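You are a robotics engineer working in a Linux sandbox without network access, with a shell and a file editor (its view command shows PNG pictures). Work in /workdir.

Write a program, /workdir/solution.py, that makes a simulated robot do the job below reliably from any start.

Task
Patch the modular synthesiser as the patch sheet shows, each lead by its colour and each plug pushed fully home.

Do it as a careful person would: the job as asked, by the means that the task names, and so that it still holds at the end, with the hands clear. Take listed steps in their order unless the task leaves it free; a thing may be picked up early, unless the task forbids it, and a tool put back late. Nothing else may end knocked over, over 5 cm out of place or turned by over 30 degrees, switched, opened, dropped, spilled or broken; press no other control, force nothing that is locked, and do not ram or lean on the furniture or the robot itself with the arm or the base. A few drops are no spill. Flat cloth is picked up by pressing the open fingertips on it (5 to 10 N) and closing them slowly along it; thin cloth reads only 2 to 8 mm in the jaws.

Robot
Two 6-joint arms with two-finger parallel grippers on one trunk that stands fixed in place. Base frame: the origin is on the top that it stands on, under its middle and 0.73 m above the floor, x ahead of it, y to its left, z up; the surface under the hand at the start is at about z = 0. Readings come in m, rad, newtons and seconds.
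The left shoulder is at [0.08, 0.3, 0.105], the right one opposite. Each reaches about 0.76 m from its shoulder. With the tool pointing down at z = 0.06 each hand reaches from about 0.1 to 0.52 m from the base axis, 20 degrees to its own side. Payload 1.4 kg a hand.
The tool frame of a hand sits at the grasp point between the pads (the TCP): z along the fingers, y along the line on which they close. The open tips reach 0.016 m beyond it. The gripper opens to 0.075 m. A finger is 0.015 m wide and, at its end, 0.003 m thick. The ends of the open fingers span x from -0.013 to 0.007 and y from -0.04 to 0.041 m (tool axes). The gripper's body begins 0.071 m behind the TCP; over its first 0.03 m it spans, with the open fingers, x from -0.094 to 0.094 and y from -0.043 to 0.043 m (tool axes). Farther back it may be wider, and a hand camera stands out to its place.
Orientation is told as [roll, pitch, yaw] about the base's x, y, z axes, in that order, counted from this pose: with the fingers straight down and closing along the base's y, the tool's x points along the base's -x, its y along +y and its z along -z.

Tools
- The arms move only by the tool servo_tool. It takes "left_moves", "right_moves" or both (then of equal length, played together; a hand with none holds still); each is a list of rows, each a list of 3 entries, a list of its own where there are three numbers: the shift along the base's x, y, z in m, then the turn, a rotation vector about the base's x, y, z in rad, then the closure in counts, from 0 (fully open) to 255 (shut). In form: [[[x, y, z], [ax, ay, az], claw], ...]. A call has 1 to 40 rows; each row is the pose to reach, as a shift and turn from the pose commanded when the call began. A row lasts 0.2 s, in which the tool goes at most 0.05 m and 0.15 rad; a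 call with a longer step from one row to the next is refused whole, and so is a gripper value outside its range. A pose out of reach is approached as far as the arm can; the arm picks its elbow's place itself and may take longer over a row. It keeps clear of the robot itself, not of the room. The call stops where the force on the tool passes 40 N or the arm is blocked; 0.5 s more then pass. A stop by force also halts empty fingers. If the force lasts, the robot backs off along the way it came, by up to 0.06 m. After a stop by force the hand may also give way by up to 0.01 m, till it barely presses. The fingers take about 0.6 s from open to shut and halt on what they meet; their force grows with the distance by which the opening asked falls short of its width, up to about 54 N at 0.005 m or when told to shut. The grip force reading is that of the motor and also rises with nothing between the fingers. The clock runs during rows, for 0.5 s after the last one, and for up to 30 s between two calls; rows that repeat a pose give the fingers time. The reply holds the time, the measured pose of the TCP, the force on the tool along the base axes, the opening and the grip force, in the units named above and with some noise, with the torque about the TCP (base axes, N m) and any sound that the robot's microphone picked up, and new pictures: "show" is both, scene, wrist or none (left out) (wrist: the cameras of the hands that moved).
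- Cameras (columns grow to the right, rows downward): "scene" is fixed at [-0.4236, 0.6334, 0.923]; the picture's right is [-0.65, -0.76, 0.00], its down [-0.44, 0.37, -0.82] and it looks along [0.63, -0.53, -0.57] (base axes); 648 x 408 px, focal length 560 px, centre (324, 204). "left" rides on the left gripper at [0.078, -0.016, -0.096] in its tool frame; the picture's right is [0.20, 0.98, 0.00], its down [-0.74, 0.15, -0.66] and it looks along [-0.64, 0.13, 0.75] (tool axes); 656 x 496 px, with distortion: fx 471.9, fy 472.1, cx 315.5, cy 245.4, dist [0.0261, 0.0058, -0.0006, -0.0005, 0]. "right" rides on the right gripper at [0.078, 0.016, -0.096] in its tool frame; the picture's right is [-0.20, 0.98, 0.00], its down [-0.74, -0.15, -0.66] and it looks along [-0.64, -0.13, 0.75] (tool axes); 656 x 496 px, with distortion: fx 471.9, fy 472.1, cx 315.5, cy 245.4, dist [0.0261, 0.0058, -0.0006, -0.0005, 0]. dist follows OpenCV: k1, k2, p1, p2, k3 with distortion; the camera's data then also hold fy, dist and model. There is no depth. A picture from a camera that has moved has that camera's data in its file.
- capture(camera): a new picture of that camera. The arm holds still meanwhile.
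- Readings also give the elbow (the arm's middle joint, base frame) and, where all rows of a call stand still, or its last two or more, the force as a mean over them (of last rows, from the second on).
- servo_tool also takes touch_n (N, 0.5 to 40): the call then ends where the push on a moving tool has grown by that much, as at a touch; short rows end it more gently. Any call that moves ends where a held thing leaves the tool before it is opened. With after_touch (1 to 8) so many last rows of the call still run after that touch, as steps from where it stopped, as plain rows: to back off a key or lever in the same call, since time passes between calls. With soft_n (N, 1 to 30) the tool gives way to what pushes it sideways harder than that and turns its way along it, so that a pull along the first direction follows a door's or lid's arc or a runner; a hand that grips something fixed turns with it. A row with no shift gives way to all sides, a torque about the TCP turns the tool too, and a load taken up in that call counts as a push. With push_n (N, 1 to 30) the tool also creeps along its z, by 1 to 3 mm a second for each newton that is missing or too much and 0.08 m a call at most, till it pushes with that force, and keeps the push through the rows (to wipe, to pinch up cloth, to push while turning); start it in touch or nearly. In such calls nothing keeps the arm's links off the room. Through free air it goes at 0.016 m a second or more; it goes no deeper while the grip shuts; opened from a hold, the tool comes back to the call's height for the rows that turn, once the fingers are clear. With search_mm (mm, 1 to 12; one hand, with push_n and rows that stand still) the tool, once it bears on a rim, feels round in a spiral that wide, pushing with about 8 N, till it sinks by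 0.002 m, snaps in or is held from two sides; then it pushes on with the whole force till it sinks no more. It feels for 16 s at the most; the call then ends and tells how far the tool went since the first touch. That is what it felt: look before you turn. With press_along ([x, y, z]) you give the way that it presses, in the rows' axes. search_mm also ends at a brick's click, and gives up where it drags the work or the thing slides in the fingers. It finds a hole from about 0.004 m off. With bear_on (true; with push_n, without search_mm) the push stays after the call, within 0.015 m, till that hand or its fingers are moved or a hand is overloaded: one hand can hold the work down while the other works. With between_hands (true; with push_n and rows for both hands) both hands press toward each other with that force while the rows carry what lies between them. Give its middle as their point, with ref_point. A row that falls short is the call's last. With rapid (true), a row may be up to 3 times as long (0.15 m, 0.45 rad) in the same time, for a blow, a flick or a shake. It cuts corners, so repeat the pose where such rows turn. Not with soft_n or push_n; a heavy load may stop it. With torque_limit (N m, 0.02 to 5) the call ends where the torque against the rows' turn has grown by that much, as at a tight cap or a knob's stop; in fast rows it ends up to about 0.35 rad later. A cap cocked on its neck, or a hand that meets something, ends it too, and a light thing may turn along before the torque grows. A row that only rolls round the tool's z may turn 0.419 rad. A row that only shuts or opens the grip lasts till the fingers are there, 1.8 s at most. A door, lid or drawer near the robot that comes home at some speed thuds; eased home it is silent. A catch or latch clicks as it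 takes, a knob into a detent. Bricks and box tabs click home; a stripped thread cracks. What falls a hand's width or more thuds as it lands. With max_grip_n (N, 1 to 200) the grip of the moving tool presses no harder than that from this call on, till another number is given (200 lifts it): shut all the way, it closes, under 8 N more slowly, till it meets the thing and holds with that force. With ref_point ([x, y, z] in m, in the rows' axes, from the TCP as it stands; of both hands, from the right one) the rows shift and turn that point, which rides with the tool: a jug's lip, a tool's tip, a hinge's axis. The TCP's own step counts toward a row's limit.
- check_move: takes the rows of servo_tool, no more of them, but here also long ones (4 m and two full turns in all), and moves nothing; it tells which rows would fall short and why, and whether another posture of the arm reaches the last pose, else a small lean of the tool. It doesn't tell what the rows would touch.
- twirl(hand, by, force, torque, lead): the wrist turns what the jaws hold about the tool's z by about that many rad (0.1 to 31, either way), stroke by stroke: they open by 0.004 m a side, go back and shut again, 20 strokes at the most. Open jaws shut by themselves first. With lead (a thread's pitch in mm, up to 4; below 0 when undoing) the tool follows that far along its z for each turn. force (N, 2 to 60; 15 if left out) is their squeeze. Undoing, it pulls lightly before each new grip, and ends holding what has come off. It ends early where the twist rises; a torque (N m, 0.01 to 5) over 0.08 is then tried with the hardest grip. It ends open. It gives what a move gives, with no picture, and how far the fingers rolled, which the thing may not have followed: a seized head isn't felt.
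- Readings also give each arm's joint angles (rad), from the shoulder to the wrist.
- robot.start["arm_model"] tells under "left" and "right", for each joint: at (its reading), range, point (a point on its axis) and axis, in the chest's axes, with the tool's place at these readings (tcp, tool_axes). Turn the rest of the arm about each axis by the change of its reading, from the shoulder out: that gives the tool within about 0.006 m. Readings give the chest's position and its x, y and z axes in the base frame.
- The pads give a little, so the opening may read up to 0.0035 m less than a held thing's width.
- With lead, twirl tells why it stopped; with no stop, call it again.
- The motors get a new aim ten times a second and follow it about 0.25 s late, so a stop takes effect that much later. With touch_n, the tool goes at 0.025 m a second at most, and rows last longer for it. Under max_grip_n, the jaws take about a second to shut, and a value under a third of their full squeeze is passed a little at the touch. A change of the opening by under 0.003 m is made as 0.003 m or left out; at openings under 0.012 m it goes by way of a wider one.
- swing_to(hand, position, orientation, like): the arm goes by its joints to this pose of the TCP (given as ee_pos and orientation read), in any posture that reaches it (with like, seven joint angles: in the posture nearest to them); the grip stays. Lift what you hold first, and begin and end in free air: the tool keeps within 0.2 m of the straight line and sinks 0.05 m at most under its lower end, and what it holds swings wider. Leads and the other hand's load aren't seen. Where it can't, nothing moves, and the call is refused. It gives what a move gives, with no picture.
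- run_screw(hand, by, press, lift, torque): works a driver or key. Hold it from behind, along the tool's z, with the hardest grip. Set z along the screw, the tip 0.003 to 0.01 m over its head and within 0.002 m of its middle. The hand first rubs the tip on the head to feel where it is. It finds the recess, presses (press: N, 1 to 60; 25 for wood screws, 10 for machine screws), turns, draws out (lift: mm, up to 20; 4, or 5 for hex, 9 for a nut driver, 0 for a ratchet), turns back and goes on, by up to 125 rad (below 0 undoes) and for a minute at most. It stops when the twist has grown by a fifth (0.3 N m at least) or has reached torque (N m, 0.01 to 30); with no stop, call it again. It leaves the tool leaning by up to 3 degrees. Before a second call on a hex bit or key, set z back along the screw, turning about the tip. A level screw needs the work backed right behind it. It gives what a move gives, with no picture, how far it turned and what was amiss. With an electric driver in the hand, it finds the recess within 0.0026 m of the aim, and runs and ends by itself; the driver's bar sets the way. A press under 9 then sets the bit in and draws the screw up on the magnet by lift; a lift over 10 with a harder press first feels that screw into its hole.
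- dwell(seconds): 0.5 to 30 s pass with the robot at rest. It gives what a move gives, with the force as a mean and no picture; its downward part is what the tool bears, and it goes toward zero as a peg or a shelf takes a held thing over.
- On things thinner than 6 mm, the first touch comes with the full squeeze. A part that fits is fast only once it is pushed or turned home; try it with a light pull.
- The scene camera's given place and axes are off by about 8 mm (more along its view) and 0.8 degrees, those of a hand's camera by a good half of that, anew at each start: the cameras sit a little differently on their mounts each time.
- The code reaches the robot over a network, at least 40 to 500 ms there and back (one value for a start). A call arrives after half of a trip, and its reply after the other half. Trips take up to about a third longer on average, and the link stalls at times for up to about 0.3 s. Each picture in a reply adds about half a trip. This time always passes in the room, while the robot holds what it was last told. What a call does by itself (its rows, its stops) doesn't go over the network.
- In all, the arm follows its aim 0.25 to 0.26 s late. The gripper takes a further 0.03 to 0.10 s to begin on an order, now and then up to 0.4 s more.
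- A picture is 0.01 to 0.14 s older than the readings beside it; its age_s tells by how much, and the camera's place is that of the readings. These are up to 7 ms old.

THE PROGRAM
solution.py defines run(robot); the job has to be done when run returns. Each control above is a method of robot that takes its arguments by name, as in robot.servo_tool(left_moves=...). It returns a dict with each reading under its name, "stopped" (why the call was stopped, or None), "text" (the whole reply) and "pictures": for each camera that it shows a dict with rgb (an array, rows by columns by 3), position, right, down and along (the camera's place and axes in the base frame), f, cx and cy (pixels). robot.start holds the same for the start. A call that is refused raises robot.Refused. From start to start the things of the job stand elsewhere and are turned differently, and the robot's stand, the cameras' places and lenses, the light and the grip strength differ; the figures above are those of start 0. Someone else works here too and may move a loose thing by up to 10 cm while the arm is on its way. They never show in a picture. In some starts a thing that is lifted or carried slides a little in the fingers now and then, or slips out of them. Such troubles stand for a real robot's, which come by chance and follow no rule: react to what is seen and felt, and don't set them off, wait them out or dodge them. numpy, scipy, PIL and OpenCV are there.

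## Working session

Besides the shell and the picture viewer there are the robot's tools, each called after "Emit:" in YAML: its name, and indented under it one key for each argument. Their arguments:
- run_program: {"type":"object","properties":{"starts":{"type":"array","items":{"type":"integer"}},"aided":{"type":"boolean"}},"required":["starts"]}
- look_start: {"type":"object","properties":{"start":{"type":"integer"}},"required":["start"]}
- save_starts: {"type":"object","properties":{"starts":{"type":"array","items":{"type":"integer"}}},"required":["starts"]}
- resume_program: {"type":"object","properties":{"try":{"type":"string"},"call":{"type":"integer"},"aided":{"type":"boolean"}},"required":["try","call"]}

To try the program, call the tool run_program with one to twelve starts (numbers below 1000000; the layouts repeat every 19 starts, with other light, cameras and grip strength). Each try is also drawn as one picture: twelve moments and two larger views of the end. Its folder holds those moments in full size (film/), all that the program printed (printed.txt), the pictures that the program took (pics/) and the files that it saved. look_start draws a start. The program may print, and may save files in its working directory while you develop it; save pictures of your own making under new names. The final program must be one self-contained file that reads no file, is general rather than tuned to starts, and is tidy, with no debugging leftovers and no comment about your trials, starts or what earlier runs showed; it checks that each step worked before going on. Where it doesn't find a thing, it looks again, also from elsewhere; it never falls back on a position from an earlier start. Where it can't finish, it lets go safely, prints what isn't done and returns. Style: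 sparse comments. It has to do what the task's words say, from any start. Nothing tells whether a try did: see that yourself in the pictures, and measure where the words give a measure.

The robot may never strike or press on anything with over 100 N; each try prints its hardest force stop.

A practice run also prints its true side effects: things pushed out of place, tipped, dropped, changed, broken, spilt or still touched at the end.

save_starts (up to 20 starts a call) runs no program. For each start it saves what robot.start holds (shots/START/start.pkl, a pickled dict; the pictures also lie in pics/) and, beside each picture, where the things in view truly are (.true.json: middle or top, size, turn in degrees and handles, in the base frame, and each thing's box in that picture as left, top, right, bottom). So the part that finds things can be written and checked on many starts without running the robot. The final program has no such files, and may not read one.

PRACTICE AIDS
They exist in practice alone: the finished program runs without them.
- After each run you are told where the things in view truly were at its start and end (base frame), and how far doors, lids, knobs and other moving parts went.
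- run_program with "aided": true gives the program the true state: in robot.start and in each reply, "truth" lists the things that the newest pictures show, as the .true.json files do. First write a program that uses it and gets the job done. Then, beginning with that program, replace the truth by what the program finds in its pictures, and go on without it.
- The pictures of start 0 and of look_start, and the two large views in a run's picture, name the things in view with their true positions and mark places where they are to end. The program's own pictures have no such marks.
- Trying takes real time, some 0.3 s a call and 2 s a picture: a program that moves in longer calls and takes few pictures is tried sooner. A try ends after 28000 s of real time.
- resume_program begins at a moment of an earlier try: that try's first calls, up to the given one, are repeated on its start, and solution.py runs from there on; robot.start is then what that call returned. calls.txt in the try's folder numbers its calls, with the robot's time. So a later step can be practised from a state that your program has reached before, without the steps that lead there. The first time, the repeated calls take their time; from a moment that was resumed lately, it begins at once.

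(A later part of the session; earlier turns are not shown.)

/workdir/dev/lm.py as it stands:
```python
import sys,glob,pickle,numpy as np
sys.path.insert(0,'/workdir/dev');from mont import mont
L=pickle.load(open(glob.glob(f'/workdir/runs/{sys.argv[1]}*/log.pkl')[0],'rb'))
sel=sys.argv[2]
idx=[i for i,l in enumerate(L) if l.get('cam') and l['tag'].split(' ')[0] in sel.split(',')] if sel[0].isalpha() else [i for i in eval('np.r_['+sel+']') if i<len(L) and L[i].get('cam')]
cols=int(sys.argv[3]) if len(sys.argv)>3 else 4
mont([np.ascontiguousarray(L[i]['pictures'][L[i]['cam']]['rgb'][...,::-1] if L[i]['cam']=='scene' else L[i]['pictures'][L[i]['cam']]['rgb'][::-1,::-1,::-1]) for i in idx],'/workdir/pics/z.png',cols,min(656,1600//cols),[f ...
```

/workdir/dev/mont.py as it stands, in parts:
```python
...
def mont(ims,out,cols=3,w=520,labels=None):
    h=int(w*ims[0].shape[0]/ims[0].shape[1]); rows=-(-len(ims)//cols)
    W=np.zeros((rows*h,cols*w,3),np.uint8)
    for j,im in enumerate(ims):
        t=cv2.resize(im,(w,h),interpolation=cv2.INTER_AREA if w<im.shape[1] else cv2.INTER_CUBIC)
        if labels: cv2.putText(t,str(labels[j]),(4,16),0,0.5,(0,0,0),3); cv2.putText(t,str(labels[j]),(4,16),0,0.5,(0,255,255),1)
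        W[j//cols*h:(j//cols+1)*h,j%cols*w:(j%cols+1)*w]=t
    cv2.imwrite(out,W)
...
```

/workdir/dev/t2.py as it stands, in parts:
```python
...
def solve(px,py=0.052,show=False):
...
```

View /workdir/pics/z.png

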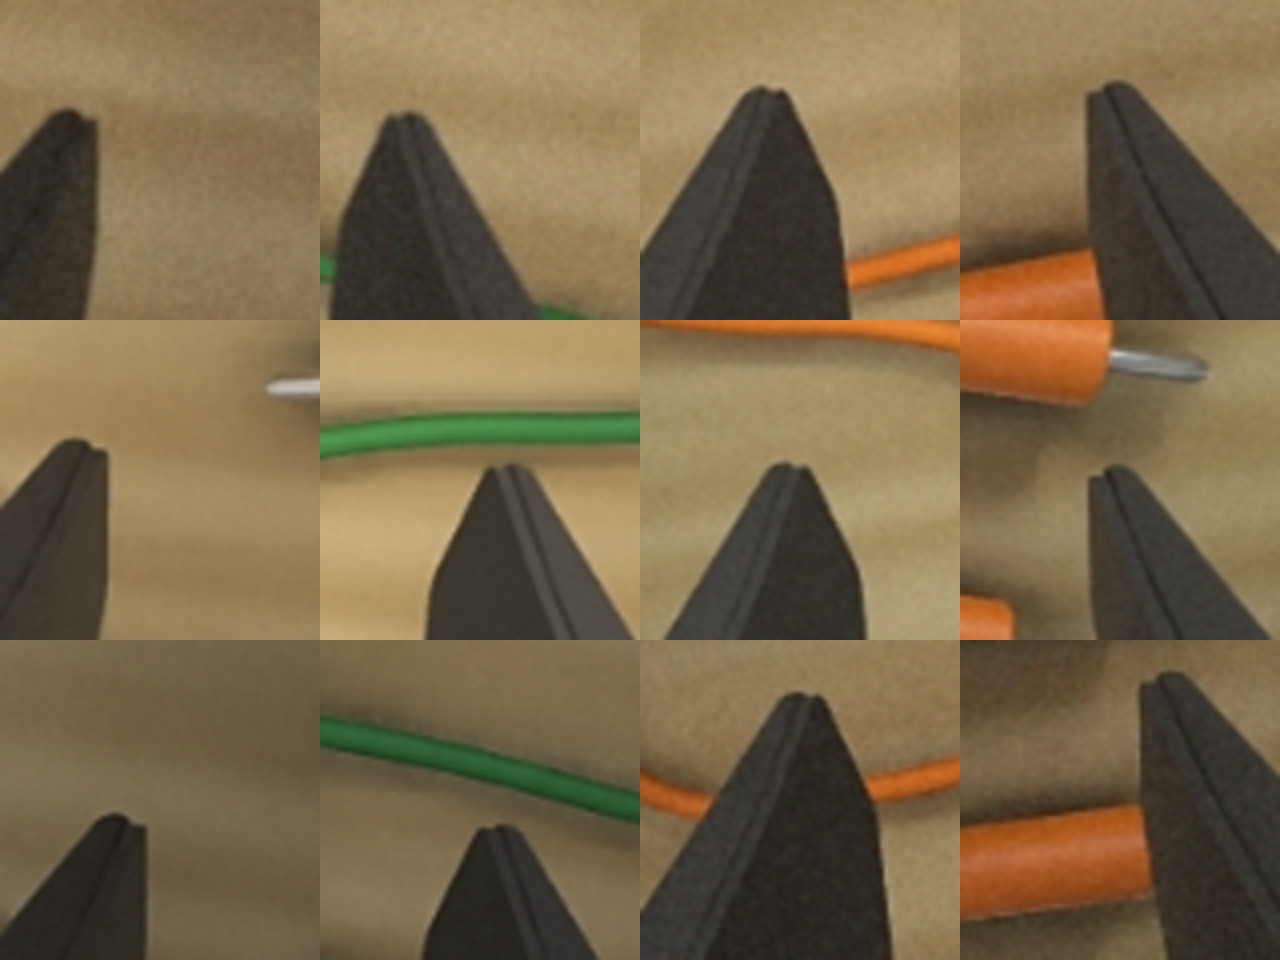

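```bash
cd /workdir; mkdir -p src; cat > src/a_geom.py <<'EOF'
"""Patch a modular synthesiser as its patch sheet shows."""
import cv2
import numpy as np
from scipy.optimize import least_squares
from scipy.spatial.transform import Rotation

rad = np.radians
norm = np.linalg.norm
UP = np.array([0.0, 0.0, 1.0])
TOOL_DOWN = np.diag([-1.0, 1.0, -1.0])
JOINTS = [0, 1, 3, 4, 5, 6]
MAX_OPENING = 0.075
TIP = np.array([0.003, 0.0014, 0.016])

# The panel's frame: x toward the knobs, y to the left, origin in the middle of its face.
COLUMN, ROW, PANEL_Z = 0.052, 0.037, 0.05
SOCKETS = [(c, r) for c in range(6) for r in range(3) if (c, r) not in ((0, 2), (2, 2))]
JACKS = np.array([[0.018 - r * ROW, (2.5 - c) * COLUMN, 0.0] for c, r in SOCKETS])

# A plug, measured from the middle of its body toward its pin.
BODY_R, BODY_HALF, PIN_R, PIN_END, TAIL_END = 0.006, 0.014, 0.00175, 0.028, -0.022

# Hue from, hue to (degrees) and least saturation.
COLOURS = {"red": (-15, 10, 0.45), "orange": (13, 28.5, 0.63), "yellow": (42, 60, 0.58),
           "green": (90, 160, 0.28), "blue": (200, 235, 0.38), "purple": (245, 300, 0.28)}


def unit(v):
    return np.asarray(v, float) / max(norm(v), 1e-12)


def rot(v):
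    return cv2.Rodrigues(np.asarray(v, float))[0]


def rotvec(R):
    return Rotation.from_matrix(R).as_rotvec()


def yawed(angle):
    return rot([0.0, 0.0, angle])


def heading(v):
    return np.arctan2(v[1], v[0])


def level(v):
    return np.array([v[0], v[1], 0.0])


def angle_between(a, b):
    return np.arccos(np.clip(unit(a) @ unit(b), -1, 1))


def turn_onto(a, b):
    return rot(unit(np.cross(a, b)) * angle_between(a, b))


def facing(azimuth, lean=0.0):
    """Tool axes with the camera looking toward the azimuth and the fingers leaning that way."""
    return yawed(azimuth) @ rot([0.0, -lean, 0.0]) @ TOOL_DOWN


def claw_for(opening):
    return int(round(255 * (1 - opening / MAX_OPENING)))


class Chain:
    """An arm's kinematics."""

    def __init__(self, model, chest):
        self.home = np.array(model["at"])[JOINTS]
        self.low, self.high = np.array(model["range"])[JOINTS].T
        self.points = np.array(model["point"])[JOINTS] + chest
        self.axes = np.array([unit(a) for a in np.array(model["axis"])[JOINTS]])
        self.tcp = np.array(model["tcp"]) + chest
        self.tool = Rotation.from_matrix(np.array(model["tool_axes"]).T).as_matrix()

    def forward(self, q):
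        """The tool's place and axes, and each joint's point and axis."""
        R, t = np.eye(3), np.zeros(3)
        points, axes = np.empty((6, 3)), np.empty((6, 3))
        for i, (point, axis) in enumerate(zip(self.points, self.axes)):
            points[i], axes[i] = R @ point + t, R @ axis
            R = R @ rot(axis * (q[i] - self.home[i]))
            t = points[i] - R @ point
        return R @ self.tcp + t, R @ self.tool, points, axes

    def inverse(self, p, R, q=None, shift=0.0, margin=0.0):
        """Joint angles nearest to the pose, and by how much they miss it."""
        q = (self.home if q is None else q).copy()
        miss = np.inf
        for _ in range(60):
            at, axes_at, points, axes = self.forward(q)
            error = np.r_[p - at, 0.2 * rotvec(R @ axes_at.T)]
            before, miss = miss, norm(error)
            if miss < 2e-5 or abs(before - miss) < 2e-3 * miss:
                break
            J = np.vstack([np.cross(axes, at - points).T, 0.2 * axes.T])
            step = np.linalg.solve(J.T @ J + 1e-4 * np.eye(6), J.T @ error)
            q = np.clip(q + step * min(1, 0.5 / abs(step).max()), self.low + shift + margin, self.high + shift - margin)
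        return q, miss
EOF
cat > src/b_vision.py <<'EOF'


class View:
    """A picture, with the camera's place p and axes R in the base frame."""

    def __init__(self, picture, p, R, gains):
        self.p, self.R = p, R
        self.rgb = picture["rgb"].astype(np.float32) * np.float32(gains)
        self.f = picture["f"]
        self.K = np.array([[self.f, 0, picture["cx"]], [0, picture.get("fy", self.f), picture["cy"]], [0, 0, 1.0]])
        self.dist = np.array(picture.get("dist", np.zeros(5)), float)
        self.smooth = cv2.GaussianBlur(self.rgb, (0, 0), 0.7)
        self.grey = self.smooth.mean(2)
        self.hsv = cv2.cvtColor(self.smooth / 255, cv2.COLOR_RGB2HSV)

    def rays(self, uv):
        flat = cv2.undistortPoints(np.asarray(uv, float).reshape(-1, 1, 2), self.K, self.dist).reshape(-1, 2)
        return np.c_[flat, np.ones(len(flat))] @ self.R.T

    def on_level(self, uv, z):
        rays = self.rays(uv)
        return self.p + rays * ((z - self.p[2]) / np.minimum(rays[:, 2], -1e-3))[:, None]

    def depth(self, points):
        return (points - self.p) @ self.R[:, 2]

    def lens(self, local):
        z = np.maximum(local[..., 2], 1e-3)
        x, y = local[..., 0] / z, local[..., 1] / z
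        k1, k2, p1, p2, k3 = self.dist
        r = np.minimum(x * x + y * y, 4)
        gain = 1 + r * (k1 + r * (k2 + r * k3))
        u = x * gain + 2 * p1 * x * y + p2 * (r + 2 * x * x)
        v = y * gain + p1 * (r + 2 * y * y) + 2 * p2 * x * y
        return np.stack([u * self.K[0, 0] + self.K[0, 2], v * self.K[1, 1] + self.K[1, 2]], -1)

    def pixels(self, points):
        return self.lens((points - self.p) @ self.R)

    def inside(self, uv, border=0):
        rows, columns = self.grey.shape
        return ((uv >= border) & (uv <= np.array([columns, rows]) - 1 - border)).all(-1)

    def mask(self, colour):
        low, high, saturation = COLOURS[colour]
        hue = (self.hsv[..., 0] - low) % 360
        return ((hue < high - low) & (self.hsv[..., 1] > saturation) & (self.hsv[..., 2] > 0.12)).astype(np.uint8)

    def dark(self):
        return ((self.grey < 85) & (self.smooth.max(2) - self.smooth.min(2) < 22)).astype(np.uint8)


def sample(image, uv):
    flat = np.clip(uv, -9, 9999).astype(np.float32).reshape(1, -1, 2)
    values = cv2.remap(image.astype(np.float32, copy=False), flat[..., 0], flat[..., 1], cv2.INTER_LINEAR)
    return values.reshape(np.shape(uv)[:-1] + image.shape[2:])


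def find_fingertip(dark, near):
    """The end of the dark finger that comes into the picture from below."""
    u, v = np.round(near).astype(int)
    window = cv2.morphologyEx(dark[v - 50:v + 70, u - 70:u + 70], cv2.MORPH_OPEN, np.ones((3, 3), np.uint8))
    labels = cv2.connectedComponents(window)[1]
    bottom = labels[-1][labels[-1] > 0]
    if not len(bottom):
        return None
    finger = labels == np.bincount(bottom).argmax()
    widths = finger.sum(1)
    top = np.argmax(widths > 0)
    if not 0 < top < 100 or not 7 < widths[top + 4] < 20 or not 15 < widths[top + 15] < 36:
        return None
    columns = np.nonzero(finger[top + 1:top + 5])[1]
    return np.array([u - 70 + columns.mean(), v - 50 + top + 0.5 - min(widths[top] / 7, 1)])


def find_rings(view):
    """Grey rings round a dark hole on a light ground: column, row and width in pixels."""
    ground = cv2.morphologyEx(cv2.GaussianBlur(view.grey, (0, 0), 1.2), cv2.MORPH_CLOSE, np.ones((71, 71), np.uint8))
    shade = view.grey / np.maximum(ground, 1)
    turns = np.linspace(0, 2 * np.pi, 32, endpoint=False)
    radii = np.linspace(0, 1.4, 29)
    rings = []
    for threshold in (0.8, 0.72, 0.62):
        for outline in cv2.findContours((shade < threshold).astype(np.uint8), cv2.RETR_LIST, cv2.CHAIN_APPROX_NONE)[0]:
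            if not 16 < len(outline) < 260:
                continue
            centre, (a, b), slant = cv2.fitEllipse(outline)
            if min(a, b) < max(3.5, 0.25 * max(a, b)) or abs(cv2.contourArea(outline) / (np.pi * a * b / 4) - 1) > 0.12:
                continue
            if any(norm(np.subtract(centre, ring[:2])) < ring[2] / 2 for ring in rings):
                continue
            spokes = np.c_[(a / 2 + 0.4) * np.cos(turns), (b / 2 + 0.4) * np.sin(turns)] @ yawed(rad(slant))[:2, :2].T
            profile = sample(shade, centre + spokes[:, None] * radii[:, None])
            core, band, outer = profile[:, :4].mean(), np.median(profile[:, 14:17]), np.median(profile[:, 25:])
            if core > band - 0.08 or band > outer - 0.15 or profile[:, 15].std() > 0.08 or profile[:, 25].std() > 0.09:
                continue
            edge = radii[16] + 0.05 * (np.clip((outer - profile[:, 16:26]) / (outer - band), 0, 1).sum(1) - 0.5)
            centre, size, _ = cv2.fitEllipse((centre + spokes * edge[:, None]).astype(np.float32))
            rings.append((*centre, max(size)))
    return np.array(rings).reshape(-1, 3)


def refine_pose(view, points, uv, R, t):
    turn, shift = cv2.solvePnPRefineLM(np.ascontiguousarray(points), np.ascontiguousarray(uv), view.K, view.dist,
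                                       rotvec(R).reshape(3, 1), t.reshape(3, 1).copy())
    return rot(turn.ravel()), shift.ravel()


def panel_matches(view):
    """Ways to lay the panel's jacks over the rings in view, fullest first: (jacks, pixels, place, axes)."""
    rings = find_rings(view)
    if len(rings) < 4:
        return []
    places = view.on_level(rings[:, :2], PANEL_Z)
    keep = abs(rings[:, 2] * view.depth(places) / view.f / 0.012 - 1) < 0.35
    uv, spots = rings[keep, :2], places[keep] @ [1, 1j, 0]
    grid = JACKS @ [1, 1j, 0]
    guesses = {}
    for a in spots:
        for turn in np.r_[(spots - a) / (1j * COLUMN), (spots - a) / ROW]:
            if 0.8 < abs(turn) < 1.25 and abs(np.angle(turn)) < 0.75:
                for node in grid:
                    gaps = abs((a + (grid - node) * turn)[:, None] - spots)
                    hit = np.nonzero(gaps.min(1) < 0.011)[0]
                    if len(hit) >= 4:
                        guesses[tuple(hit), tuple(gaps.argmin(1)[hit])] = a - node * turn, np.angle(turn)
    found = {}
    for (hit, seen), (centre, yaw) in guesses.items():
        R, t = view.R.T @ yawed(yaw), view.R.T @ ([centre.real, centre.imag, PANEL_Z] - view.p)
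        for tolerance in (6, 2, 1.2):
            R, t = refine_pose(view, JACKS[list(hit)], uv[list(seen)], R, t)
            gaps = norm(view.lens(JACKS @ R.T + t)[:, None] - uv, axis=2)
            hit = np.nonzero(gaps.min(1) < tolerance)[0]
            seen = gaps.argmin(1)[hit]
            if len(hit) < 4:
                break
        if len(hit) >= 4 and (view.R @ R)[2, 2] > 0.98:
            found[tuple(hit), tuple(seen)] = hit, uv[seen], view.p + view.R @ t, view.R @ R
    return sorted(found.values(), key=lambda match: -len(match[0]))


def body_outline(eye, centre, axis, caps):
    """Points on the outline of a plug's body as seen from the eye, with the outline's direction there."""
    offset = eye - centre
    toward = offset - (offset @ axis) * axis
    graze = np.arccos(min(BODY_R / max(norm(toward), 1e-6), 0.9))
    toward = unit(toward)
    side = np.cross(axis, toward)
    along = np.linspace(-0.85, 0.85, 12) * BODY_HALF
    spread = np.linspace(-0.68, 0.68, 12)
    turns = np.concatenate([np.full(12, graze), np.full(12, -graze)]
                           + [np.pi + spread * (np.pi - graze) if seen else spread * graze for seen in caps])
    lengths = np.r_[along, along, np.full(12, BODY_HALF), np.full(12, -BODY_HALF)]
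    spokes = np.outer(np.cos(turns), toward) + np.outer(np.sin(turns), side)
    tangents = np.outer(-np.sin(turns), toward) + np.outer(np.cos(turns), side)
    tangents[:24] = axis
    return centre + np.outer(lengths, axis) + BODY_R * spokes, tangents


def fit_plug(view, mask, pose_of, x, prior, hidden=None, reaches=(0.7, 0.5, 0.3, 0.2, 0.12)):
    """Fit the body's outline to the edges of the mask; pose_of turns the parameters x into centre and axis.

    Gives the parameters and which of the outline's points (two sides, front rim, back rim) lie on an edge.
    """
    x = np.array(x, float)
    good = np.zeros(48, bool)
    for reach in reaches:
        centre, axis = pose_of(x)
        if view.depth(centre) < 0.04:
            return x, np.zeros((4, 12), bool)
        ahead = (view.p - centre) @ axis
        caps = ahead > BODY_HALF, ahead < -BODY_HALF
        points, tangents = body_outline(view.p, centre, axis, caps)
        uv = view.pixels(points)
        normals = (view.pixels(points + 1e-5 * tangents) - uv)[:, ::-1] * [1, -1]
        normals *= (np.sign(((uv - view.pixels(centre)) * normals).sum(1)) / (norm(normals, axis=1) + 1e-12))[:, None]
        width = 2 * BODY_R * view.f / view.depth(centre)
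        half = int(2 * max(reach * width, 2.5)) + 6
        steps = np.arange(-half, half + 1) * 0.5
        line = uv[:, None] + normals[:, None] * steps[:, None]
        filled = sample(mask, line) > 0.5
        middles = steps[:-1] + 0.25
        cost = np.where(filled[:, :-1] & ~filled[:, 1:] & (abs(middles) < steps[-6]), abs(middles), np.inf)
        rough = middles[cost.argmin(1)]
        change = (np.diff(sample(view.smooth, line), axis=1) ** 2).sum(2) * (abs(middles - rough[:, None]) < 2.3)
        change = np.maximum(change - 0.3 * change.max(1, keepdims=True), 0)
        edges = uv + normals * ((change @ middles) / (change.sum(1) + 1e-9))[:, None]
        use = np.isfinite(cost.min(1)) & view.inside(edges, 3)
        if hidden is not None:
            use &= sample(hidden, edges + 3 * normals) < 0.5
        if use.sum() < 8:
            return x, np.zeros((4, 12), bool)

        def gaps(y):
            return ((view.pixels(body_outline(view.p, *pose_of(y), caps)[0]) - edges) * normals).sum(1)

        scale = max(0.5, 0.15 * reach * width)

        def residuals(y):
            gap = gaps(y)[use]
            return np.r_[np.sign(gap) * scale * np.sqrt(np.log1p((gap / scale) ** 2)), prior(y)]

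        for _ in range(4):
            r = residuals(x)
            J = np.array([(residuals(x + 1e-6 * e) - r) / 1e-6 for e in np.eye(len(x))]).T
            step = np.linalg.lstsq(J, -r, rcond=None)[0]
            x = min((x + k * step for k in (0, 0.3, 0.6, 1)), key=lambda y: norm(residuals(y)))
        good = use & (abs(gaps(x)) < max(1.0, 0.035 * width))
    return x, good.reshape(4, 12)


def direction(azimuth, rise=0.0):
    return np.array([np.cos(azimuth) * np.cos(rise), np.sin(azimuth) * np.cos(rise), np.sin(rise)])


def along_plug(centre, axis, start, end):
    return centre + np.outer(np.linspace(start, end, 8), axis)


def lying_plugs(view, colour, floor=0.0):
    """The plugs of a colour that lie on the level at that height: (centre, axis toward the pin, quality)."""
    mask = view.mask(colour)
    z = floor + BODY_R
    rows, columns = np.nonzero(mask)
    if not len(rows):
        return []
    thickness = cv2.distanceTransform(cv2.morphologyEx(mask, cv2.MORPH_CLOSE, np.ones((3, 3), np.uint8)), cv2.DIST_L2, 5)
    places = view.on_level(np.c_[columns, rows], z)
    depths = view.depth(places)
    core = np.zeros_like(mask)
    core[rows, columns] = (thickness[rows, columns] * depths / view.f > 0.0043) & (depths < 0.6)
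    count, labels = cv2.connectedComponents(core)
    soft, dark = mask.astype(np.float32), view.dark()
    plugs = []
    for label in range(1, count):
        spots = places[labels[rows, columns] == label]
        if len(spots) < 12:
            continue
        middle = spots.mean(0)
        spread, ways = np.linalg.eigh(np.cov(spots.T))
        if not 0.002 < np.sqrt(spread[2]) < 0.02:
            continue
        x, good = fit_plug(view, soft, lambda y: (y[:3], direction(y[3], y[4])), [*middle, heading(ways[:, 2]), 0],
                           lambda y: [(y[2] - z) / 0.003, y[4] / 0.02])
        centre, axis = x[:3], direction(x[3], x[4])
        if good[:2].sum() < 14 or good[2:].sum() < 6 or abs(centre[2] - z) > 0.02:
            continue
        ends = [view.pixels(along_plug(centre, way * axis, 0.021, 0.03)) for way in (1, -1)]
        tails = [sample(soft, end).mean() + 0.5 * (sample(dark, end).mean() + 1 - view.inside(end).mean()) for end in ends]
        if abs(tails[0] - tails[1]) > 0.25:
            plugs.append((centre, axis if tails[0] < tails[1] else -axis, good.mean()))
    return plugs
EOF
cat > dev/t6.py <<'EOF'
for f in('a_geom','b_vision'): exec(open(f'src/{f}.py').read())
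import pickle,sys,time;sys.path.insert(0,'dev');from mont import mont
np.set_printoptions(precision=4,suppress=True,linewidth=200)
for h,sg in(('left',1),('right',-1)):
  S=[];Ms=[]
  for i in range(19):
    d=pickle.load(open(f'shots/{i}/start.pkl','rb'));pic=d['pictures'][h]
    p=np.array(d[h+'_ee_pos']);R=Rotation.from_euler('xyz',d[h+'_orientation']).as_matrix()@TOOL_DOWN
    Rc=Rotation.from_matrix(np.c_[pic['right'],pic['down'],pic['along']]).as_matrix()
    v=View(pic,np.array([0.078,-0.016*sg,-0.096]),R.T@Rc,[1,1,1]);Ms.append(np.r_[1000*R.T@(pic['position']-p),np.degrees(rotvec(R.T@Rc))])
    T=np.array([[TIP[0],s*(0.0375+TIP[1]),TIP[2]] for s in(-1,1)])
    u=[find_fingertip(v.dark(),n) for n in v.pixels(T)]
    if any(a is None for a in u): print(i,h,'none');continue
    def res(x): return np.r_[(v.lens((T-v.p-x[:3])@v.R@rot(x[3:]))-u).ravel()/0.3,x[3:]/0.005,x[:3]/0.01]
    s=least_squares(res,np.zeros(6));S.append(np.r_[s.x[:3]*1000,np.degrees(s.x[3:]),s.cost])
  S=np.array(S);print(h,len(S),S.mean(0),S.std(0));print(np.mean(Ms,0),np.std(Ms,0))
L=pickle.load(open('runs/004_start9/log.pkl','rb'));M=L[-1];ims=[]
off={'left':rad([1.3,0,.5,2.5,1.7,-.5]),'right':rad([.4,.5,.1,3.7,1.6,-1.7])}
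for l in L:
    if l['tag'] not in('leads','plug'):continue
    h=l['cam'];pic=l['pictures'][h];k=Chain(M['model'][h],np.array([0,0,.105]));q=np.array(l[h+'_joint angles'])[JOINTS]
    p,R=k.forward(q)[:2];p2,R2=k.forward(q+off[h])[:2];Rc=np.c_[pic['right'],pic['down'],pic['along']]
    v=View(pic,p2+R2@R.T@(pic['position']-p),R2@R.T@Rc,[1,1,1]);im=pic['rgb'][...,::-1].copy();t0=time.time();s=''
    for c in COLOURS:
        for ce,ax,g in lying_plugs(v,c):
            T=[np.array(t['centre']) for t in M['things'] if t['name']==c+' patch plug'];e=min((ce+.003*ax-t for t in T),key=norm)
            s+=f' {c[0]}{(e*1000).round().astype(int)} {np.degrees(heading(ax)):.0f} {g:.2f};'
            a=(v.p-ce)@ax
            for u in v.pixels(np.r_[body_outline(v.p,ce,ax,(a>BODY_HALF,a<-BODY_HALF))[0],[ce+PIN_END*ax]]): cv2.circle(im,tuple(np.round(u).astype(int)),1,(255,255,0),-1)
    print(h,l['tag'],'%.1fs'%(time.time()-t0),s);ims.append(im[:330])
mont(ims[:4]+ims[6:10],'pics/z.png',2,656)
EOF
python3 dev/t6.py
```

```text
7 left none
11 left none
13 left none
14 left none
15 left none
18 left none
left 13 [-3.3366  2.0646  3.6081 -0.0024 -0.0016  0.0088  0.6125] [3.8952 2.2863 4.0072 0.026  0.0314 0.2042 0.5256]
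[ 78.318  -16.4022 -97.1846 -34.3495 -27.9673  74.703 ] [1.0224 0.89   0.2022 0.081  0.0566 0.0728]
1 right none
2 right none
3 right none
4 right none
5 right none
7 right none
right 13 [-3.3616 -1.079  -0.4386  0.0052 -0.0162  0.101   0.6031] [3.2757 2.2472 4.3393 0.0238 0.0357 0.2067 0.5383]
[ 78.0621  16.2141 -95.8465 -29.5111 -36.2245  96.8107] [0.7226 0.8286 0.2004 0.0695 0.0581 0.0708]
left leads 0.3s  r[-12  -7  -1] -112 0.88; r[-8  6 -1] 77 0.54; g[-17  -7   1] -77 0.77; g[-15  -6   0] -77 0.83; p[-11  -5   0] -92 0.79; p[-8 -6 -1] -93 0.85;
left leads 0.2s  r[-13  -9   2] -112 0.85; r[-12 -10   2] -112 0.85; p[-9 -8  1] -92 0.85; p[-7 -9  0] -93 0.85;
left plug 0.2s  r[-9 -4  4] -112 0.79; g[-14  -2   0] -76 0.69; g[-11  -2   3] -76 0.62;
left plug 0.2s  p[-8 -3  2] -91 0.62; p[-10  -3   2] -91 0.69;
left plug 0.2s  p[-10  -7   2] -92 0.67; p[-12  -5   1] -92 0.73;
left plug 0.2s  p[-9 -4  2] -92 0.71;
right leads 0.3s  o[-17  -5   0] 73 0.75; o[-17  -6  -1] 73 0.75; y[-20  -8  -2] 73 0.77; y[-24 -10  -1] 74 0.79; b[-18  -7  -2] 89 0.79; b[-18  -7  -3] 90 0.81;
right leads 0.2s  y[-15  -9  -1] 74 0.60; y[-15  -5  -2] 74 0.79; b[-13  -3  -2] 90 0.81; b[-12  -3  -3] 90 0.83;
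right plug 0.2s  o[-15  -6   0] 73 0.67; o[-15  -8  -2] 73 0.67; b[-14  -9  -4] 90 0.42; b[-15 -10  -3] 90 0.60;
right plug 0.2s  o[-14  -5   1] 73 0.56; o[-15  -7   0] 73 0.71; b[-15  -9  -2] 90 0.65;
right plug 0.1s  b[-14  -6  -2] 90 0.67;
right plug 0.2s 
```

View /workdir/pics/z.png

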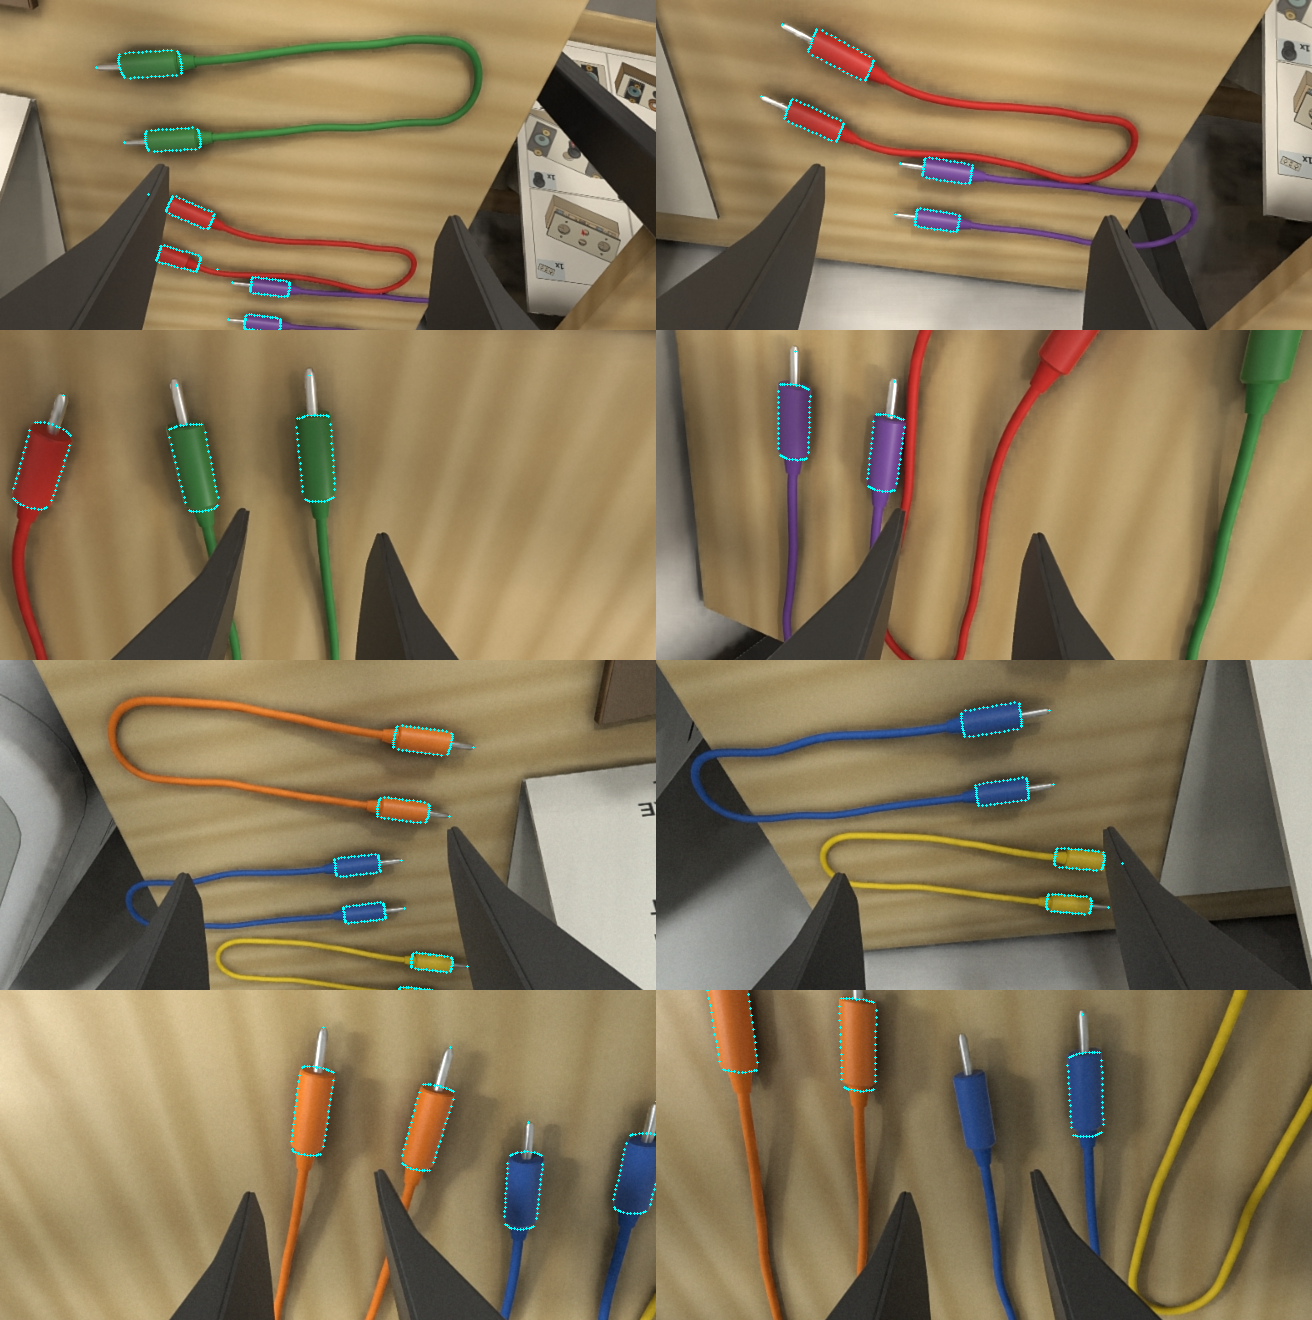

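```bash
cd /workdir; sed -i 's/TIP = np.array(\[0.003, 0.0014, 0.016\])/TIP = np.array([0.005, 0.0014, 0.016])/' src/a_geom.py
cat > src/c_arm.py <<'EOF'


class Arm:
    """One arm. Poses are true ones: the readings corrected by the joint offsets found at the start."""

    def __init__(self, robot, name, readings):
        self.robot, self.name, self.readings = robot, name, readings
        self.side = 1 if name == "left" else -1
        self.chain = Chain(readings["arm_model"][name], np.array(readings["chest position"]))
        self.offsets = rad([0, 0.3, 0.5, 3, 0, 0])
        self.gains = np.ones(3)
        self.claw = 0
        picture = readings["pictures"][name]
        p, R = self.read_pose()
        axes = np.c_[picture["right"], picture["down"], picture["along"]]
        self.eye, self.eye_axes = R.T @ (picture["position"] - p), Rotation.from_matrix(R.T @ axes).as_matrix()

    def read(self, what):
        return np.array(self.readings[f"{self.name}_{what}"])

    def read_pose(self):
        return self.read("ee_pos"), Rotation.from_euler("xyz", self.read("orientation")).as_matrix() @ TOOL_DOWN

    def read_joints(self):
        q = self.read("joint angles")[JOINTS]
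        at, axes_at, points, axes = self.chain.forward(q)
        p, R = self.read_pose()
        J = np.vstack([np.cross(axes, at - points).T, 0.2 * axes.T])
        return q + np.linalg.solve(J.T @ J + 1e-3 * np.eye(6), J.T @ np.r_[p - at, 0.2 * rotvec(R @ axes_at.T)])

    def joints(self):
        return self.read_joints() + self.offsets

    def pose(self):
        return self.chain.forward(self.joints())[:2]

    def solve(self, p, R, margin=0.0, near=None):
        q, miss = self.chain.inverse(np.asarray(p, float), R, near, self.offsets, margin)
        return q if miss < 5e-4 else None

    def send(self, rows, **options):
        moves = [[[float(a) for a in shift], [float(a) for a in turn], int(claw)] for shift, turn, claw in rows]
        reply = self.robot.servo_tool(**{f"{self.name}_moves": moves}, **options)
        self.readings.update(reply)
        self.claw = moves[-1][2]
        return reply

    def follow(self, poses, claw=None, **options):
        p0, R0 = self.pose()
        claw = self.claw if claw is None else claw
        q = self.joints()
        read_p, read_R = self.chain.forward(q - self.offsets)[:2]
        rows = []
        for p, R in poses:
            q = self.chain.inverse(p, R, q, self.offsets)[0]
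            p, R = self.chain.forward(q - self.offsets)[:2]
            rows.append((p - read_p, rotvec(R @ read_R.T), claw))
        return self.send(rows, **options)

    def line(self, p, R=None, step=0.03, **options):
        p0, R0 = self.pose()
        turn = np.zeros(3) if R is None else rotvec(R @ R0.T)
        count = int(min(np.ceil(max(norm(p - p0) / step, norm(turn) / 0.12, 1)), 40))
        return self.follow([(p0 + (p - p0) * k, rot(turn * k) @ R0) for k in np.arange(1, count + 1) / count], **options)

    def swing(self, q, **options):
        q0 = self.joints()
        for count in range(1, 41):
            poses = [self.chain.forward(q0 + (q - q0) * k / count)[:2] for k in range(count + 1)]
            if all(norm(a[0] - b[0]) < 0.042 and norm(rotvec(a[1] @ b[1].T)) < 0.135 for a, b in zip(poses, poses[1:])):
                break
        return self.follow(poses[1:], **options)

    def go(self, p, R, **options):
        return self.swing(self.chain.inverse(np.asarray(p, float), R, None, self.offsets, 0.02)[0], **options)

    def grip(self, claw, **options):
        return self.send([(np.zeros(3), np.zeros(3), claw)] * 2, **options)

    def look(self):
        reply = self.robot.capture(camera=self.name)
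        self.readings.update(reply)
        p, R = self.pose()
        return View(reply["pictures"][self.name], p + R @ self.eye, R @ self.eye_axes, self.gains)

    def find_eye(self, views):
        """Correct the camera's place on the hand by where it sees the open fingertips."""
        view = views[0]
        dark = (np.mean([v.dark() for v in views], axis=0) > 0.7).astype(np.uint8)
        tips = np.array([TIP * [1, way, 1] + [0, way * self.read("opening") / 2, 0] for way in (1, -1)])
        seen = [find_fingertip(dark, uv) for uv in view.lens((tips - self.eye) @ self.eye_axes)]
        if any(uv is None for uv in seen):
            return False

        def residuals(x):
            uv = view.lens((tips - self.eye - x[:3]) @ self.eye_axes @ rot(x[3:]))
            return np.r_[(uv - seen).ravel() / 0.3, x[:3] / 0.01, x[3:] / 0.005]

        x = least_squares(residuals, np.zeros(6)).x
        self.eye, self.eye_axes = self.eye + x[:3], self.eye_axes @ rot(x[3:])
        return True


class Panel:
    """The synthesiser's place, found together with the arms' joint offsets from views of its jacks."""

    def __init__(self, arms):
        self.arms, self.sightings = arms, []
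        self.p, self.R = None, np.eye(3)

    def match(self, view):
        matches = panel_matches(view)
        if self.p is not None:
            near = [m for m in matches if norm(m[2] - self.p) < 0.022]
            if near and len(near[0][0]) == len(matches[0][0]):
                return min((m for m in near if len(m[0]) == len(near[0][0])), key=lambda m: norm(m[2] - self.p))
        if matches and len(matches[0][0]) >= 8 and (len(matches) == 1 or len(matches[1][0]) < len(matches[0][0])):
            return matches[0]
        return None

    def note(self, arm, view):
        match = self.match(view)
        if match:
            self.sightings.append((arm, arm.read_joints(), view.lens, JACKS[match[0]], match[1]))
            if self.p is None:
                self.p, self.R = level(match[2]) + PANEL_Z * UP, yawed(heading(match[3][:, 0]))
        return match

    def calibrate(self):
        usual, spread = rad([0, 0.3, 0.5, 3, 0, 0]), rad([0.7, 0.7, 0.7, 2, 2, 2])

        def residuals(x):
            errors = []
            for arm, q, lens, jacks, uv in self.sightings:
                p, R = arm.chain.forward(q + (x[:6] if arm is self.arms[0] else x[6:12]))[:2]
                points = jacks @ yawed(x[14]).T + [x[12], x[13], PANEL_Z]
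                errors.append((lens(((points - p) @ R - arm.eye) @ arm.eye_axes) - uv).ravel() / 3)
            return np.r_[np.concatenate(errors), (x[:12] - np.tile(usual, 2)) / np.tile(spread, 2)]

        start = np.r_[self.arms[0].offsets, self.arms[1].offsets, self.p[:2], heading(self.R[:, 0])]
        fit = least_squares(residuals, start, loss="soft_l1")
        x = fit.x
        self.arms[0].offsets, self.arms[1].offsets = x[:6], x[6:12]
        self.p, self.R = np.array([x[12], x[13], PANEL_Z]), yawed(x[14])
        return 3 * fit.fun[:-12].std()
EOF
cat > dev/dbg.py <<'EOF'

import pickle, sys
np.set_printoptions(precision=4,suppress=True,linewidth=200)
LOG=[]
_look=Arm.look
def look(self,tag=None):
    v=_look(self)
    LOG.append(dict(tag=tag or sys._getframe(1).f_code.co_name,cam=self.name,vp=v.p,vR=v.R,gains=self.gains,pose=self.pose(),**{k:x for k,x in self.readings.items() if k!='arm_model'}))
    return v
Arm.look=look
def scene(robot,tag=''):
    r=robot.capture(camera='scene'); LOG.append(dict(tag=tag,cam='scene',**r))
def dump(): pickle.dump(LOG,open('log.pkl','wb'))
def state(a,tag=''):
    p,R=a.pose(); print(f"[{len(LOG)}] {tag} t={a.readings['t']} p={(p*1000).round(1)} z={R[:,2].round(2)} F={a.read('contact_force')} open={a.read('opening')} gf={a.read('gripper_force')} {a.readings['stopped'] or ''}")
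def truth(a,c):
    for t in a.readings.get('truth') or []:
        if t['name']==c+' patch plug': print('      true',t['centre'],t['yaw'],t['tilt'],t['foot_top_z'])
EOF
cat > dev/e3.py <<'EOF'
def survey(robot):
    rd=dict(robot.start); arms=[Arm(robot,n,rd) for n in('left','right')]; panel=Panel(arms)
    for a in arms:
        s=a.side; views=[]
        a.go((0.19,0.12*s,0.17),facing(rad(-30*s),rad(3)),claw=0); views.append(a.look()); panel.note(a,views[-1])
        c=panel.p
        for d,az,lean in(((-0.1,0.04,0.12),-10,8),((-0.04,0.12,0.1),-75,0),((-0.04,0.0,0.05),-30,18)):
            a.go(c+np.array(d)*[1,s,1],facing(rad(az*s),rad(lean))); views.append(a.look()); m=panel.note(a,views[-1]); print(m and len(m[0]))
        print(a.find_eye(views),a.eye)
        a.go((0.24,0.32*s,0.15),facing(0))
    print('rms',panel.calibrate(),np.degrees(arms[0].offsets),np.degrees(arms[1].offsets),panel.p)
    return arms,panel
def gripR(axis,al):
    z=axis*np.cos(al)-UP*np.sin(al); x=axis*np.sin(al)+UP*np.cos(al)
    return np.c_[x,np.cross(z,x),z]
GP=np.array([-0.001,0,0.010])
def run(robot):
  try:
    (a,b),panel=survey(robot)
    a.go((0.38,0.3,0.13),facing(0)); P=lying_plugs(a.look(),'green'); c,ax,_=min(P,key=lambda p:p[0][0]); print(P)
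    for hgt in(0.05,0.025):
        R=gripR(ax,rad(62)); a.go(c-R@GP-R[:,2]*hgt-0.01*ax,R,claw=claw_for(0.03)); P=lying_plugs(a.look(),'green'); print(P)
        c,ax,_=min(P,key=lambda p:norm(p[0]-c)); state(a,'hover')
    a.line(c-R@GP+0.015*UP,R); state(a,'above'); print('aim',c-R@GP)
    a.line(c-R@GP-0.006*UP,R,step=0.004,touch_n=6); state(a,'down'); a.look()
    a.grip(255,max_grip_n=12); state(a,'grip'); a.look(); truth(a,'green')
    a.line(a.pose()[0]+0.06*UP); state(a,'lift'); a.look(); truth(a,'green')
    tip=np.array([0.3,0.27,0]); az=rad(0); f=direction(az)
    b.go((0.31,0.08,0.12),facing(rad(90),rad(25)))
    def at(lean,beta,dz):
        R=facing(az,lean); return tip+0.028*(f*np.sin(beta)+UP*np.cos(beta))-R@GP+dz*UP,R
    a.go(*at(rad(42),rad(20),0.03)); state(a,'pre'); a.look(); b.look(); truth(a,'green')
    a.line(*at(rad(42),rad(20),-0.008),step=0.004,touch_n=5); state(a,'touch'); a.look(); b.look(); truth(a,'green')
    p,R=a.pose(); tip=tip+p-at(rad(42),rad(20),0)[0]; print('tip',tip)
    a.follow([at(rad(42-22*k),rad(20-20*k),-0.001*k) for k in np.linspace(0.1,1,10)]); state(a,'pivot'); a.look(); b.look(); truth(a,'green')
    a.grip(255,max_grip_n=200); state(a,'grip')
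    a.line(a.pose()[0]+0.07*UP); state(a,'lift'); a.look(); b.look(); truth(a,'green')
  finally: dump()
EOF
cat > dev/mk.sh <<'EOF'
cd /workdir; cat src/a_geom.py src/b_vision.py src/c_arm.py dev/dbg.py "$@" > solution.py
EOF
sh dev/mk.sh dev/e3.py
```

```text
(no output)
```

Emit:
run_program:
  starts: [9]
  aided: true

```text
start 9: the program ran to its end; ended at 64 s after 45 calls; force stops 0; side effects: synth green lead a is still touched; picture: runs/005_start9/film.png
truly, at the start (base frame, m): red patch lead middle [0.552, 0.393, 0.003]; red patch plug middle [0.518, 0.302, 0.006], turned 159.0 degrees; red patch plug middle [0.557, 0.287, 0.006], turned 159.0 degrees; yellow patch lead middle [0.597, -0.347, 0.003]; yellow patch plug middle [0.603, -0.245, 0.006], turned 165.0 degrees; yellow patch plug middle [0.644, -0.256, 0.006], turned 165.0 degrees; blue patch lead middle [0.524, -0.392, 0.003]; blue patch plug middle [0.502, -0.292, 0.006], turned -179.0 degrees; blue patch plug middle [0.544, -0.292, 0.006], turned -179.0 degrees; green patch lead middle [0.424, 0.384, 0.003]; green patch plug middle [0.429, 0.282, 0.006], turned -166.0 degrees; green patch plug middle [0.469, 0.292, 0.006], turned -166.0 degrees; orange patch lead middle [0.418, -0.353, 0.003]; orange patch plug middle [0.426, -0.251, 0.006], turned 164.0 degrees; orange patch plug middle [0.466, -0.262, 0.006], turned 164.0 degrees; purple patch lead middle [0.6, 0.46, 0.003]
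truly, at the end (base frame, m): red patch lead middle [0.552, 0.393, 0.003]; red patch plug middle [0.518, 0.302, 0.006], turned 159.0 degrees; red patch plug middle [0.557, 0.287, 0.006], turned 159.0 degrees; green patch lead middle [0.408, 0.312, 0.06]; green patch plug middle [0.312, 0.268, 0.088], turned 92.0 degrees; green patch plug middle [0.503, 0.234, 0.007], turned -138.0 degrees; orange patch plug middle [0.426, -0.251, 0.006], turned 164.0 degrees; orange patch plug middle [0.466, -0.262, 0.006], turned 164.0 degrees; purple patch lead middle [0.6, 0.46, 0.003]; purple patch plug middle [0.578, 0.36, 0.006], turned 179.0 degrees; purple patch plug middle [0.62, 0.36, 0.006], turned 179.0 degrees; modular synthesiser middle [0.312, 0.029, 0.037], turned -88.0 degrees; brown work board middle [0.312, 0.029, 0.004], turned -88.0 degrees; patch sheet middle [0.554, 0.012, 0.133], turned -90.0 degrees
oat64(0.7916666666666666)), (array([ 0.4146,  0.2872, -0.0002]), array([ 0.25  , -0.9682, -0.0013]), np.float64(0.8333333333333334))]
[10] hover t=33.5 p=[412.  320.6  56.6] z=[ 0.12 -0.46 -0.88] F=[1.2 0.1 1.9] open=0.0304 gf=0.0 
[(array([0.4553, 0.2958, 0.0009]), array([ 0.247 , -0.969 , -0.0009]), np.float64(0.7916666666666666)), (array([0.4139, 0.2851, 0.    ]), array([ 0.2455, -0.9694, -0.0026]), np.float64(0.8333333333333334))]
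[11] hover t=35.0 p=[410.1 313.8  32.8] z=[ 0.12 -0.45 -0.88] F=[2.1 2.1 0.8] open=0.0304 gf=0.1 
[11] above t=36.6 p=[410.7 287.9  20.5] z=[ 0.1  -0.46 -0.88] F=[3.  2.2 1. ] open=0.0304 gf=0.1 
aim [0.4129 0.2888 0.0093]
[11] down t=38.3 p=[411.9 287.7  17.5] z=[ 0.12 -0.46 -0.88] F=[-0.7  1.6 -0.9] open=0.0304 gf=0.0 stopped in row 4 (left hand): the force on the tool changed by as much as was asked; the commanded pose now lies on the row's line, as far along as the tool got
[12] grip t=41.1 p=[413.1 287.3  17.5] z=[ 0.13 -0.46 -0.88] F=[0.5 0.7 0.5] open=0.0114 gf=10.5 
      true [0.428, 0.281, 0.006] -165.0 90 [0.0, 0.013]
      true [0.469, 0.292, 0.006] -166.0 90 [0.0, 0.012]
[13] lift t=42.7 p=[409.5 286.6  72.6] z=[ 0.11 -0.47 -0.88] F=[-3.3 -2.1 -0.7] open=0.0114 gf=10.1 
      true [0.423, 0.28, 0.061] -165.0 90 [0.055, 0.068]
      true [0.472, 0.292, 0.006] -163.0 90 [-0.002, 0.014]
[14] pre t=51.2 p=[301.3 271.1  67. ] z=[ 0.67 -0.01 -0.75] F=[2.4 1.6 2.1] open=0.0114 gf=10.4 
      true [0.321, 0.27, 0.058] 92.0 20 [0.032, 0.083]
      true [0.481, 0.273, 0.009] -137.0 72 [-0.006, 0.024]
[16] touch t=55.2 p=[306.1 269.7  32.5] z=[ 0.68  0.   -0.73] F=[ 0.2  0.1 -1.2] open=0.0114 gf=10.1 stopped in row 11 (left hand): the force on the tool changed by as much as was asked; the commanded pose now lies on the row's line, as far along as the tool got
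      true [0.327, 0.269, 0.024] 93.0 19 [-0.002, 0.049]
      true [0.482, 0.268, 0.009] -142.0 72 [-0.005, 0.023]
tip [ 0.304   0.2697 -0.0005]
[18] pivot t=58.8 p=[296.1 269.9  33.9] z=[ 0.34  0.   -0.94] F=[-2.8  0.2 -1.6] open=0.0114 gf=9.7 
      true [0.313, 0.268, 0.023] 92.0 42 [0.0, 0.046]
      true [0.502, 0.234, 0.006] -146.0 90 [-0.002, 0.014]
[20] grip t=61.3 p=[296.2 269.7  33.7] z=[ 0.34  0.01 -0.94] F=[-1.2  0.4 -1.1] open=0.0106 gf=52.4 
[20] lift t=62.6 p=[296.8 269.7  98.8] z=[ 0.32  0.01 -0.95] F=[-0.7  0.2 -3.6] open=0.0106 gf=52.0 
      true [0.312, 0.268, 0.088] 92.0 43 [0.065, 0.111]
      true [0.503, 0.234, 0.007] -138.0 85 [-0.004, 0.018]
```

```bash
cd /workdir; head -c 2500 runs/005*/printed.txt; python3 dev/lm.py 005 9:30
```

```text
12
16
10
True [ 0.0738 -0.0138 -0.0861]
14
16
10
True [ 0.0787  0.0156 -0.0939]
rms 1.0095071620745277 [ 0.2995 -0.1631  0.8576  2.0475  1.4733 -0.8465] [ 0.1974  0.6981  0.3877  2.622   1.8879 -2.9634] [0.3062 0.0278 0.05  ]
[(array([0.4178, 0.286 , 0.0022]), array([ 0.2319, -0.9727,  0.0031]), np.float64(0.8333333333333334)), (array([0.4575, 0.2964, 0.0035]), array([ 0.2336, -0.9723,  0.001 ]), np.float64(0.7708333333333334))]
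[(array([0.4559, 0.2982, 0.0004]), array([ 0.2551, -0.9669, -0.0001]), np.float64(0.7916666666666666)), (array([ 0.4146,  0.2872, -0.0002]), array([ 0.25  , -0.9682, -0.0013]), np.float64(0.8333333333333334))]
[10] hover t=33.5 p=[412.  320.6  56.6] z=[ 0.12 -0.46 -0.88] F=[1.2 0.1 1.9] open=0.0304 gf=0.0 
[(array([0.4553, 0.2958, 0.0009]), array([ 0.247 , -0.969 , -0.0009]), np.float64(0.7916666666666666)), (array([0.4139, 0.2851, 0.    ]), array([ 0.2455, -0.9694, -0.0026]), np.float64(0.8333333333333334))]
[11] hover t=35.0 p=[410.1 313.8  32.8] z=[ 0.12 -0.45 -0.88] F=[2.1 2.1 0.8] open=0.0304 gf=0.1 
[11] above t=36.6 p=[410.7 287.9  20.5] z=[ 0.1  -0.46 -0.88] F=[3.  2.2 1. ] open=0.0304 gf=0.1 
aim [0.4129 0.2888 0.0093]
[11] down t=38.3 p=[411.9 287.7  17.5] z=[ 0.12 -0.46 -0.88] F=[-0.7  1.6 -0.9] open=0.0304 gf=0.0 stopped in row 4 (left hand): the force on the tool changed by as much as was asked; the commanded pose now lies on the row's line, as far along as the tool got
[12] grip t=41.1 p=[413.1 287.3  17.5] z=[ 0.13 -0.46 -0.88] F=[0.5 0.7 0.5] open=0.0114 gf=10.5 
      true [0.428, 0.281, 0.006] -165.0 90 [0.0, 0.013]
      true [0.469, 0.292, 0.006] -166.0 90 [0.0, 0.012]
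[13] lift t=42.7 p=[409.5 286.6  72.6] z=[ 0.11 -0.47 -0.88] F=[-3.3 -2.1 -0.7] open=0.0114 gf=10.1 
      true [0.423, 0.28, 0.061] -165.0 90 [0.055, 0.068]
      true [0.472, 0.292, 0.006] -163.0 90 [-0.002, 0.014]
[14] pre t=51.2 p=[301.3 271.1  67. ] z=[ 0.67 -0.01 -0.75] F=[2.4 1.6 2.1] open=0.0114 gf=10.4 
      true [0.321, 0.27, 0.058] 92.0 20 [0.032, 0.083]
      true [0.481, 0.273, 0.009] -137.0 72 [-0.006, 0.024]
[16] touch t=55.2 p=[306.1 269.7  32.5] z=[ 0.68  0.   -0.73] F=[ 0.2  0.1 -1.2] open=0.0114 gf=10.1 stopped in row 11 (left hand): the force on the tool changed by as much as was asked; the commanded pose now lies on the row's line, as far along as the tool got
      true [0.327, 0.269, 0.024] 93.0 19 [-0.002, 0.049]
      true [0.482, 0.268, 0.009] -142.0 72 [-0.005, 0.023]
tip [ 0.304   0.2697 -0.0005]
[18] pivot t=58.8 p=[2
```

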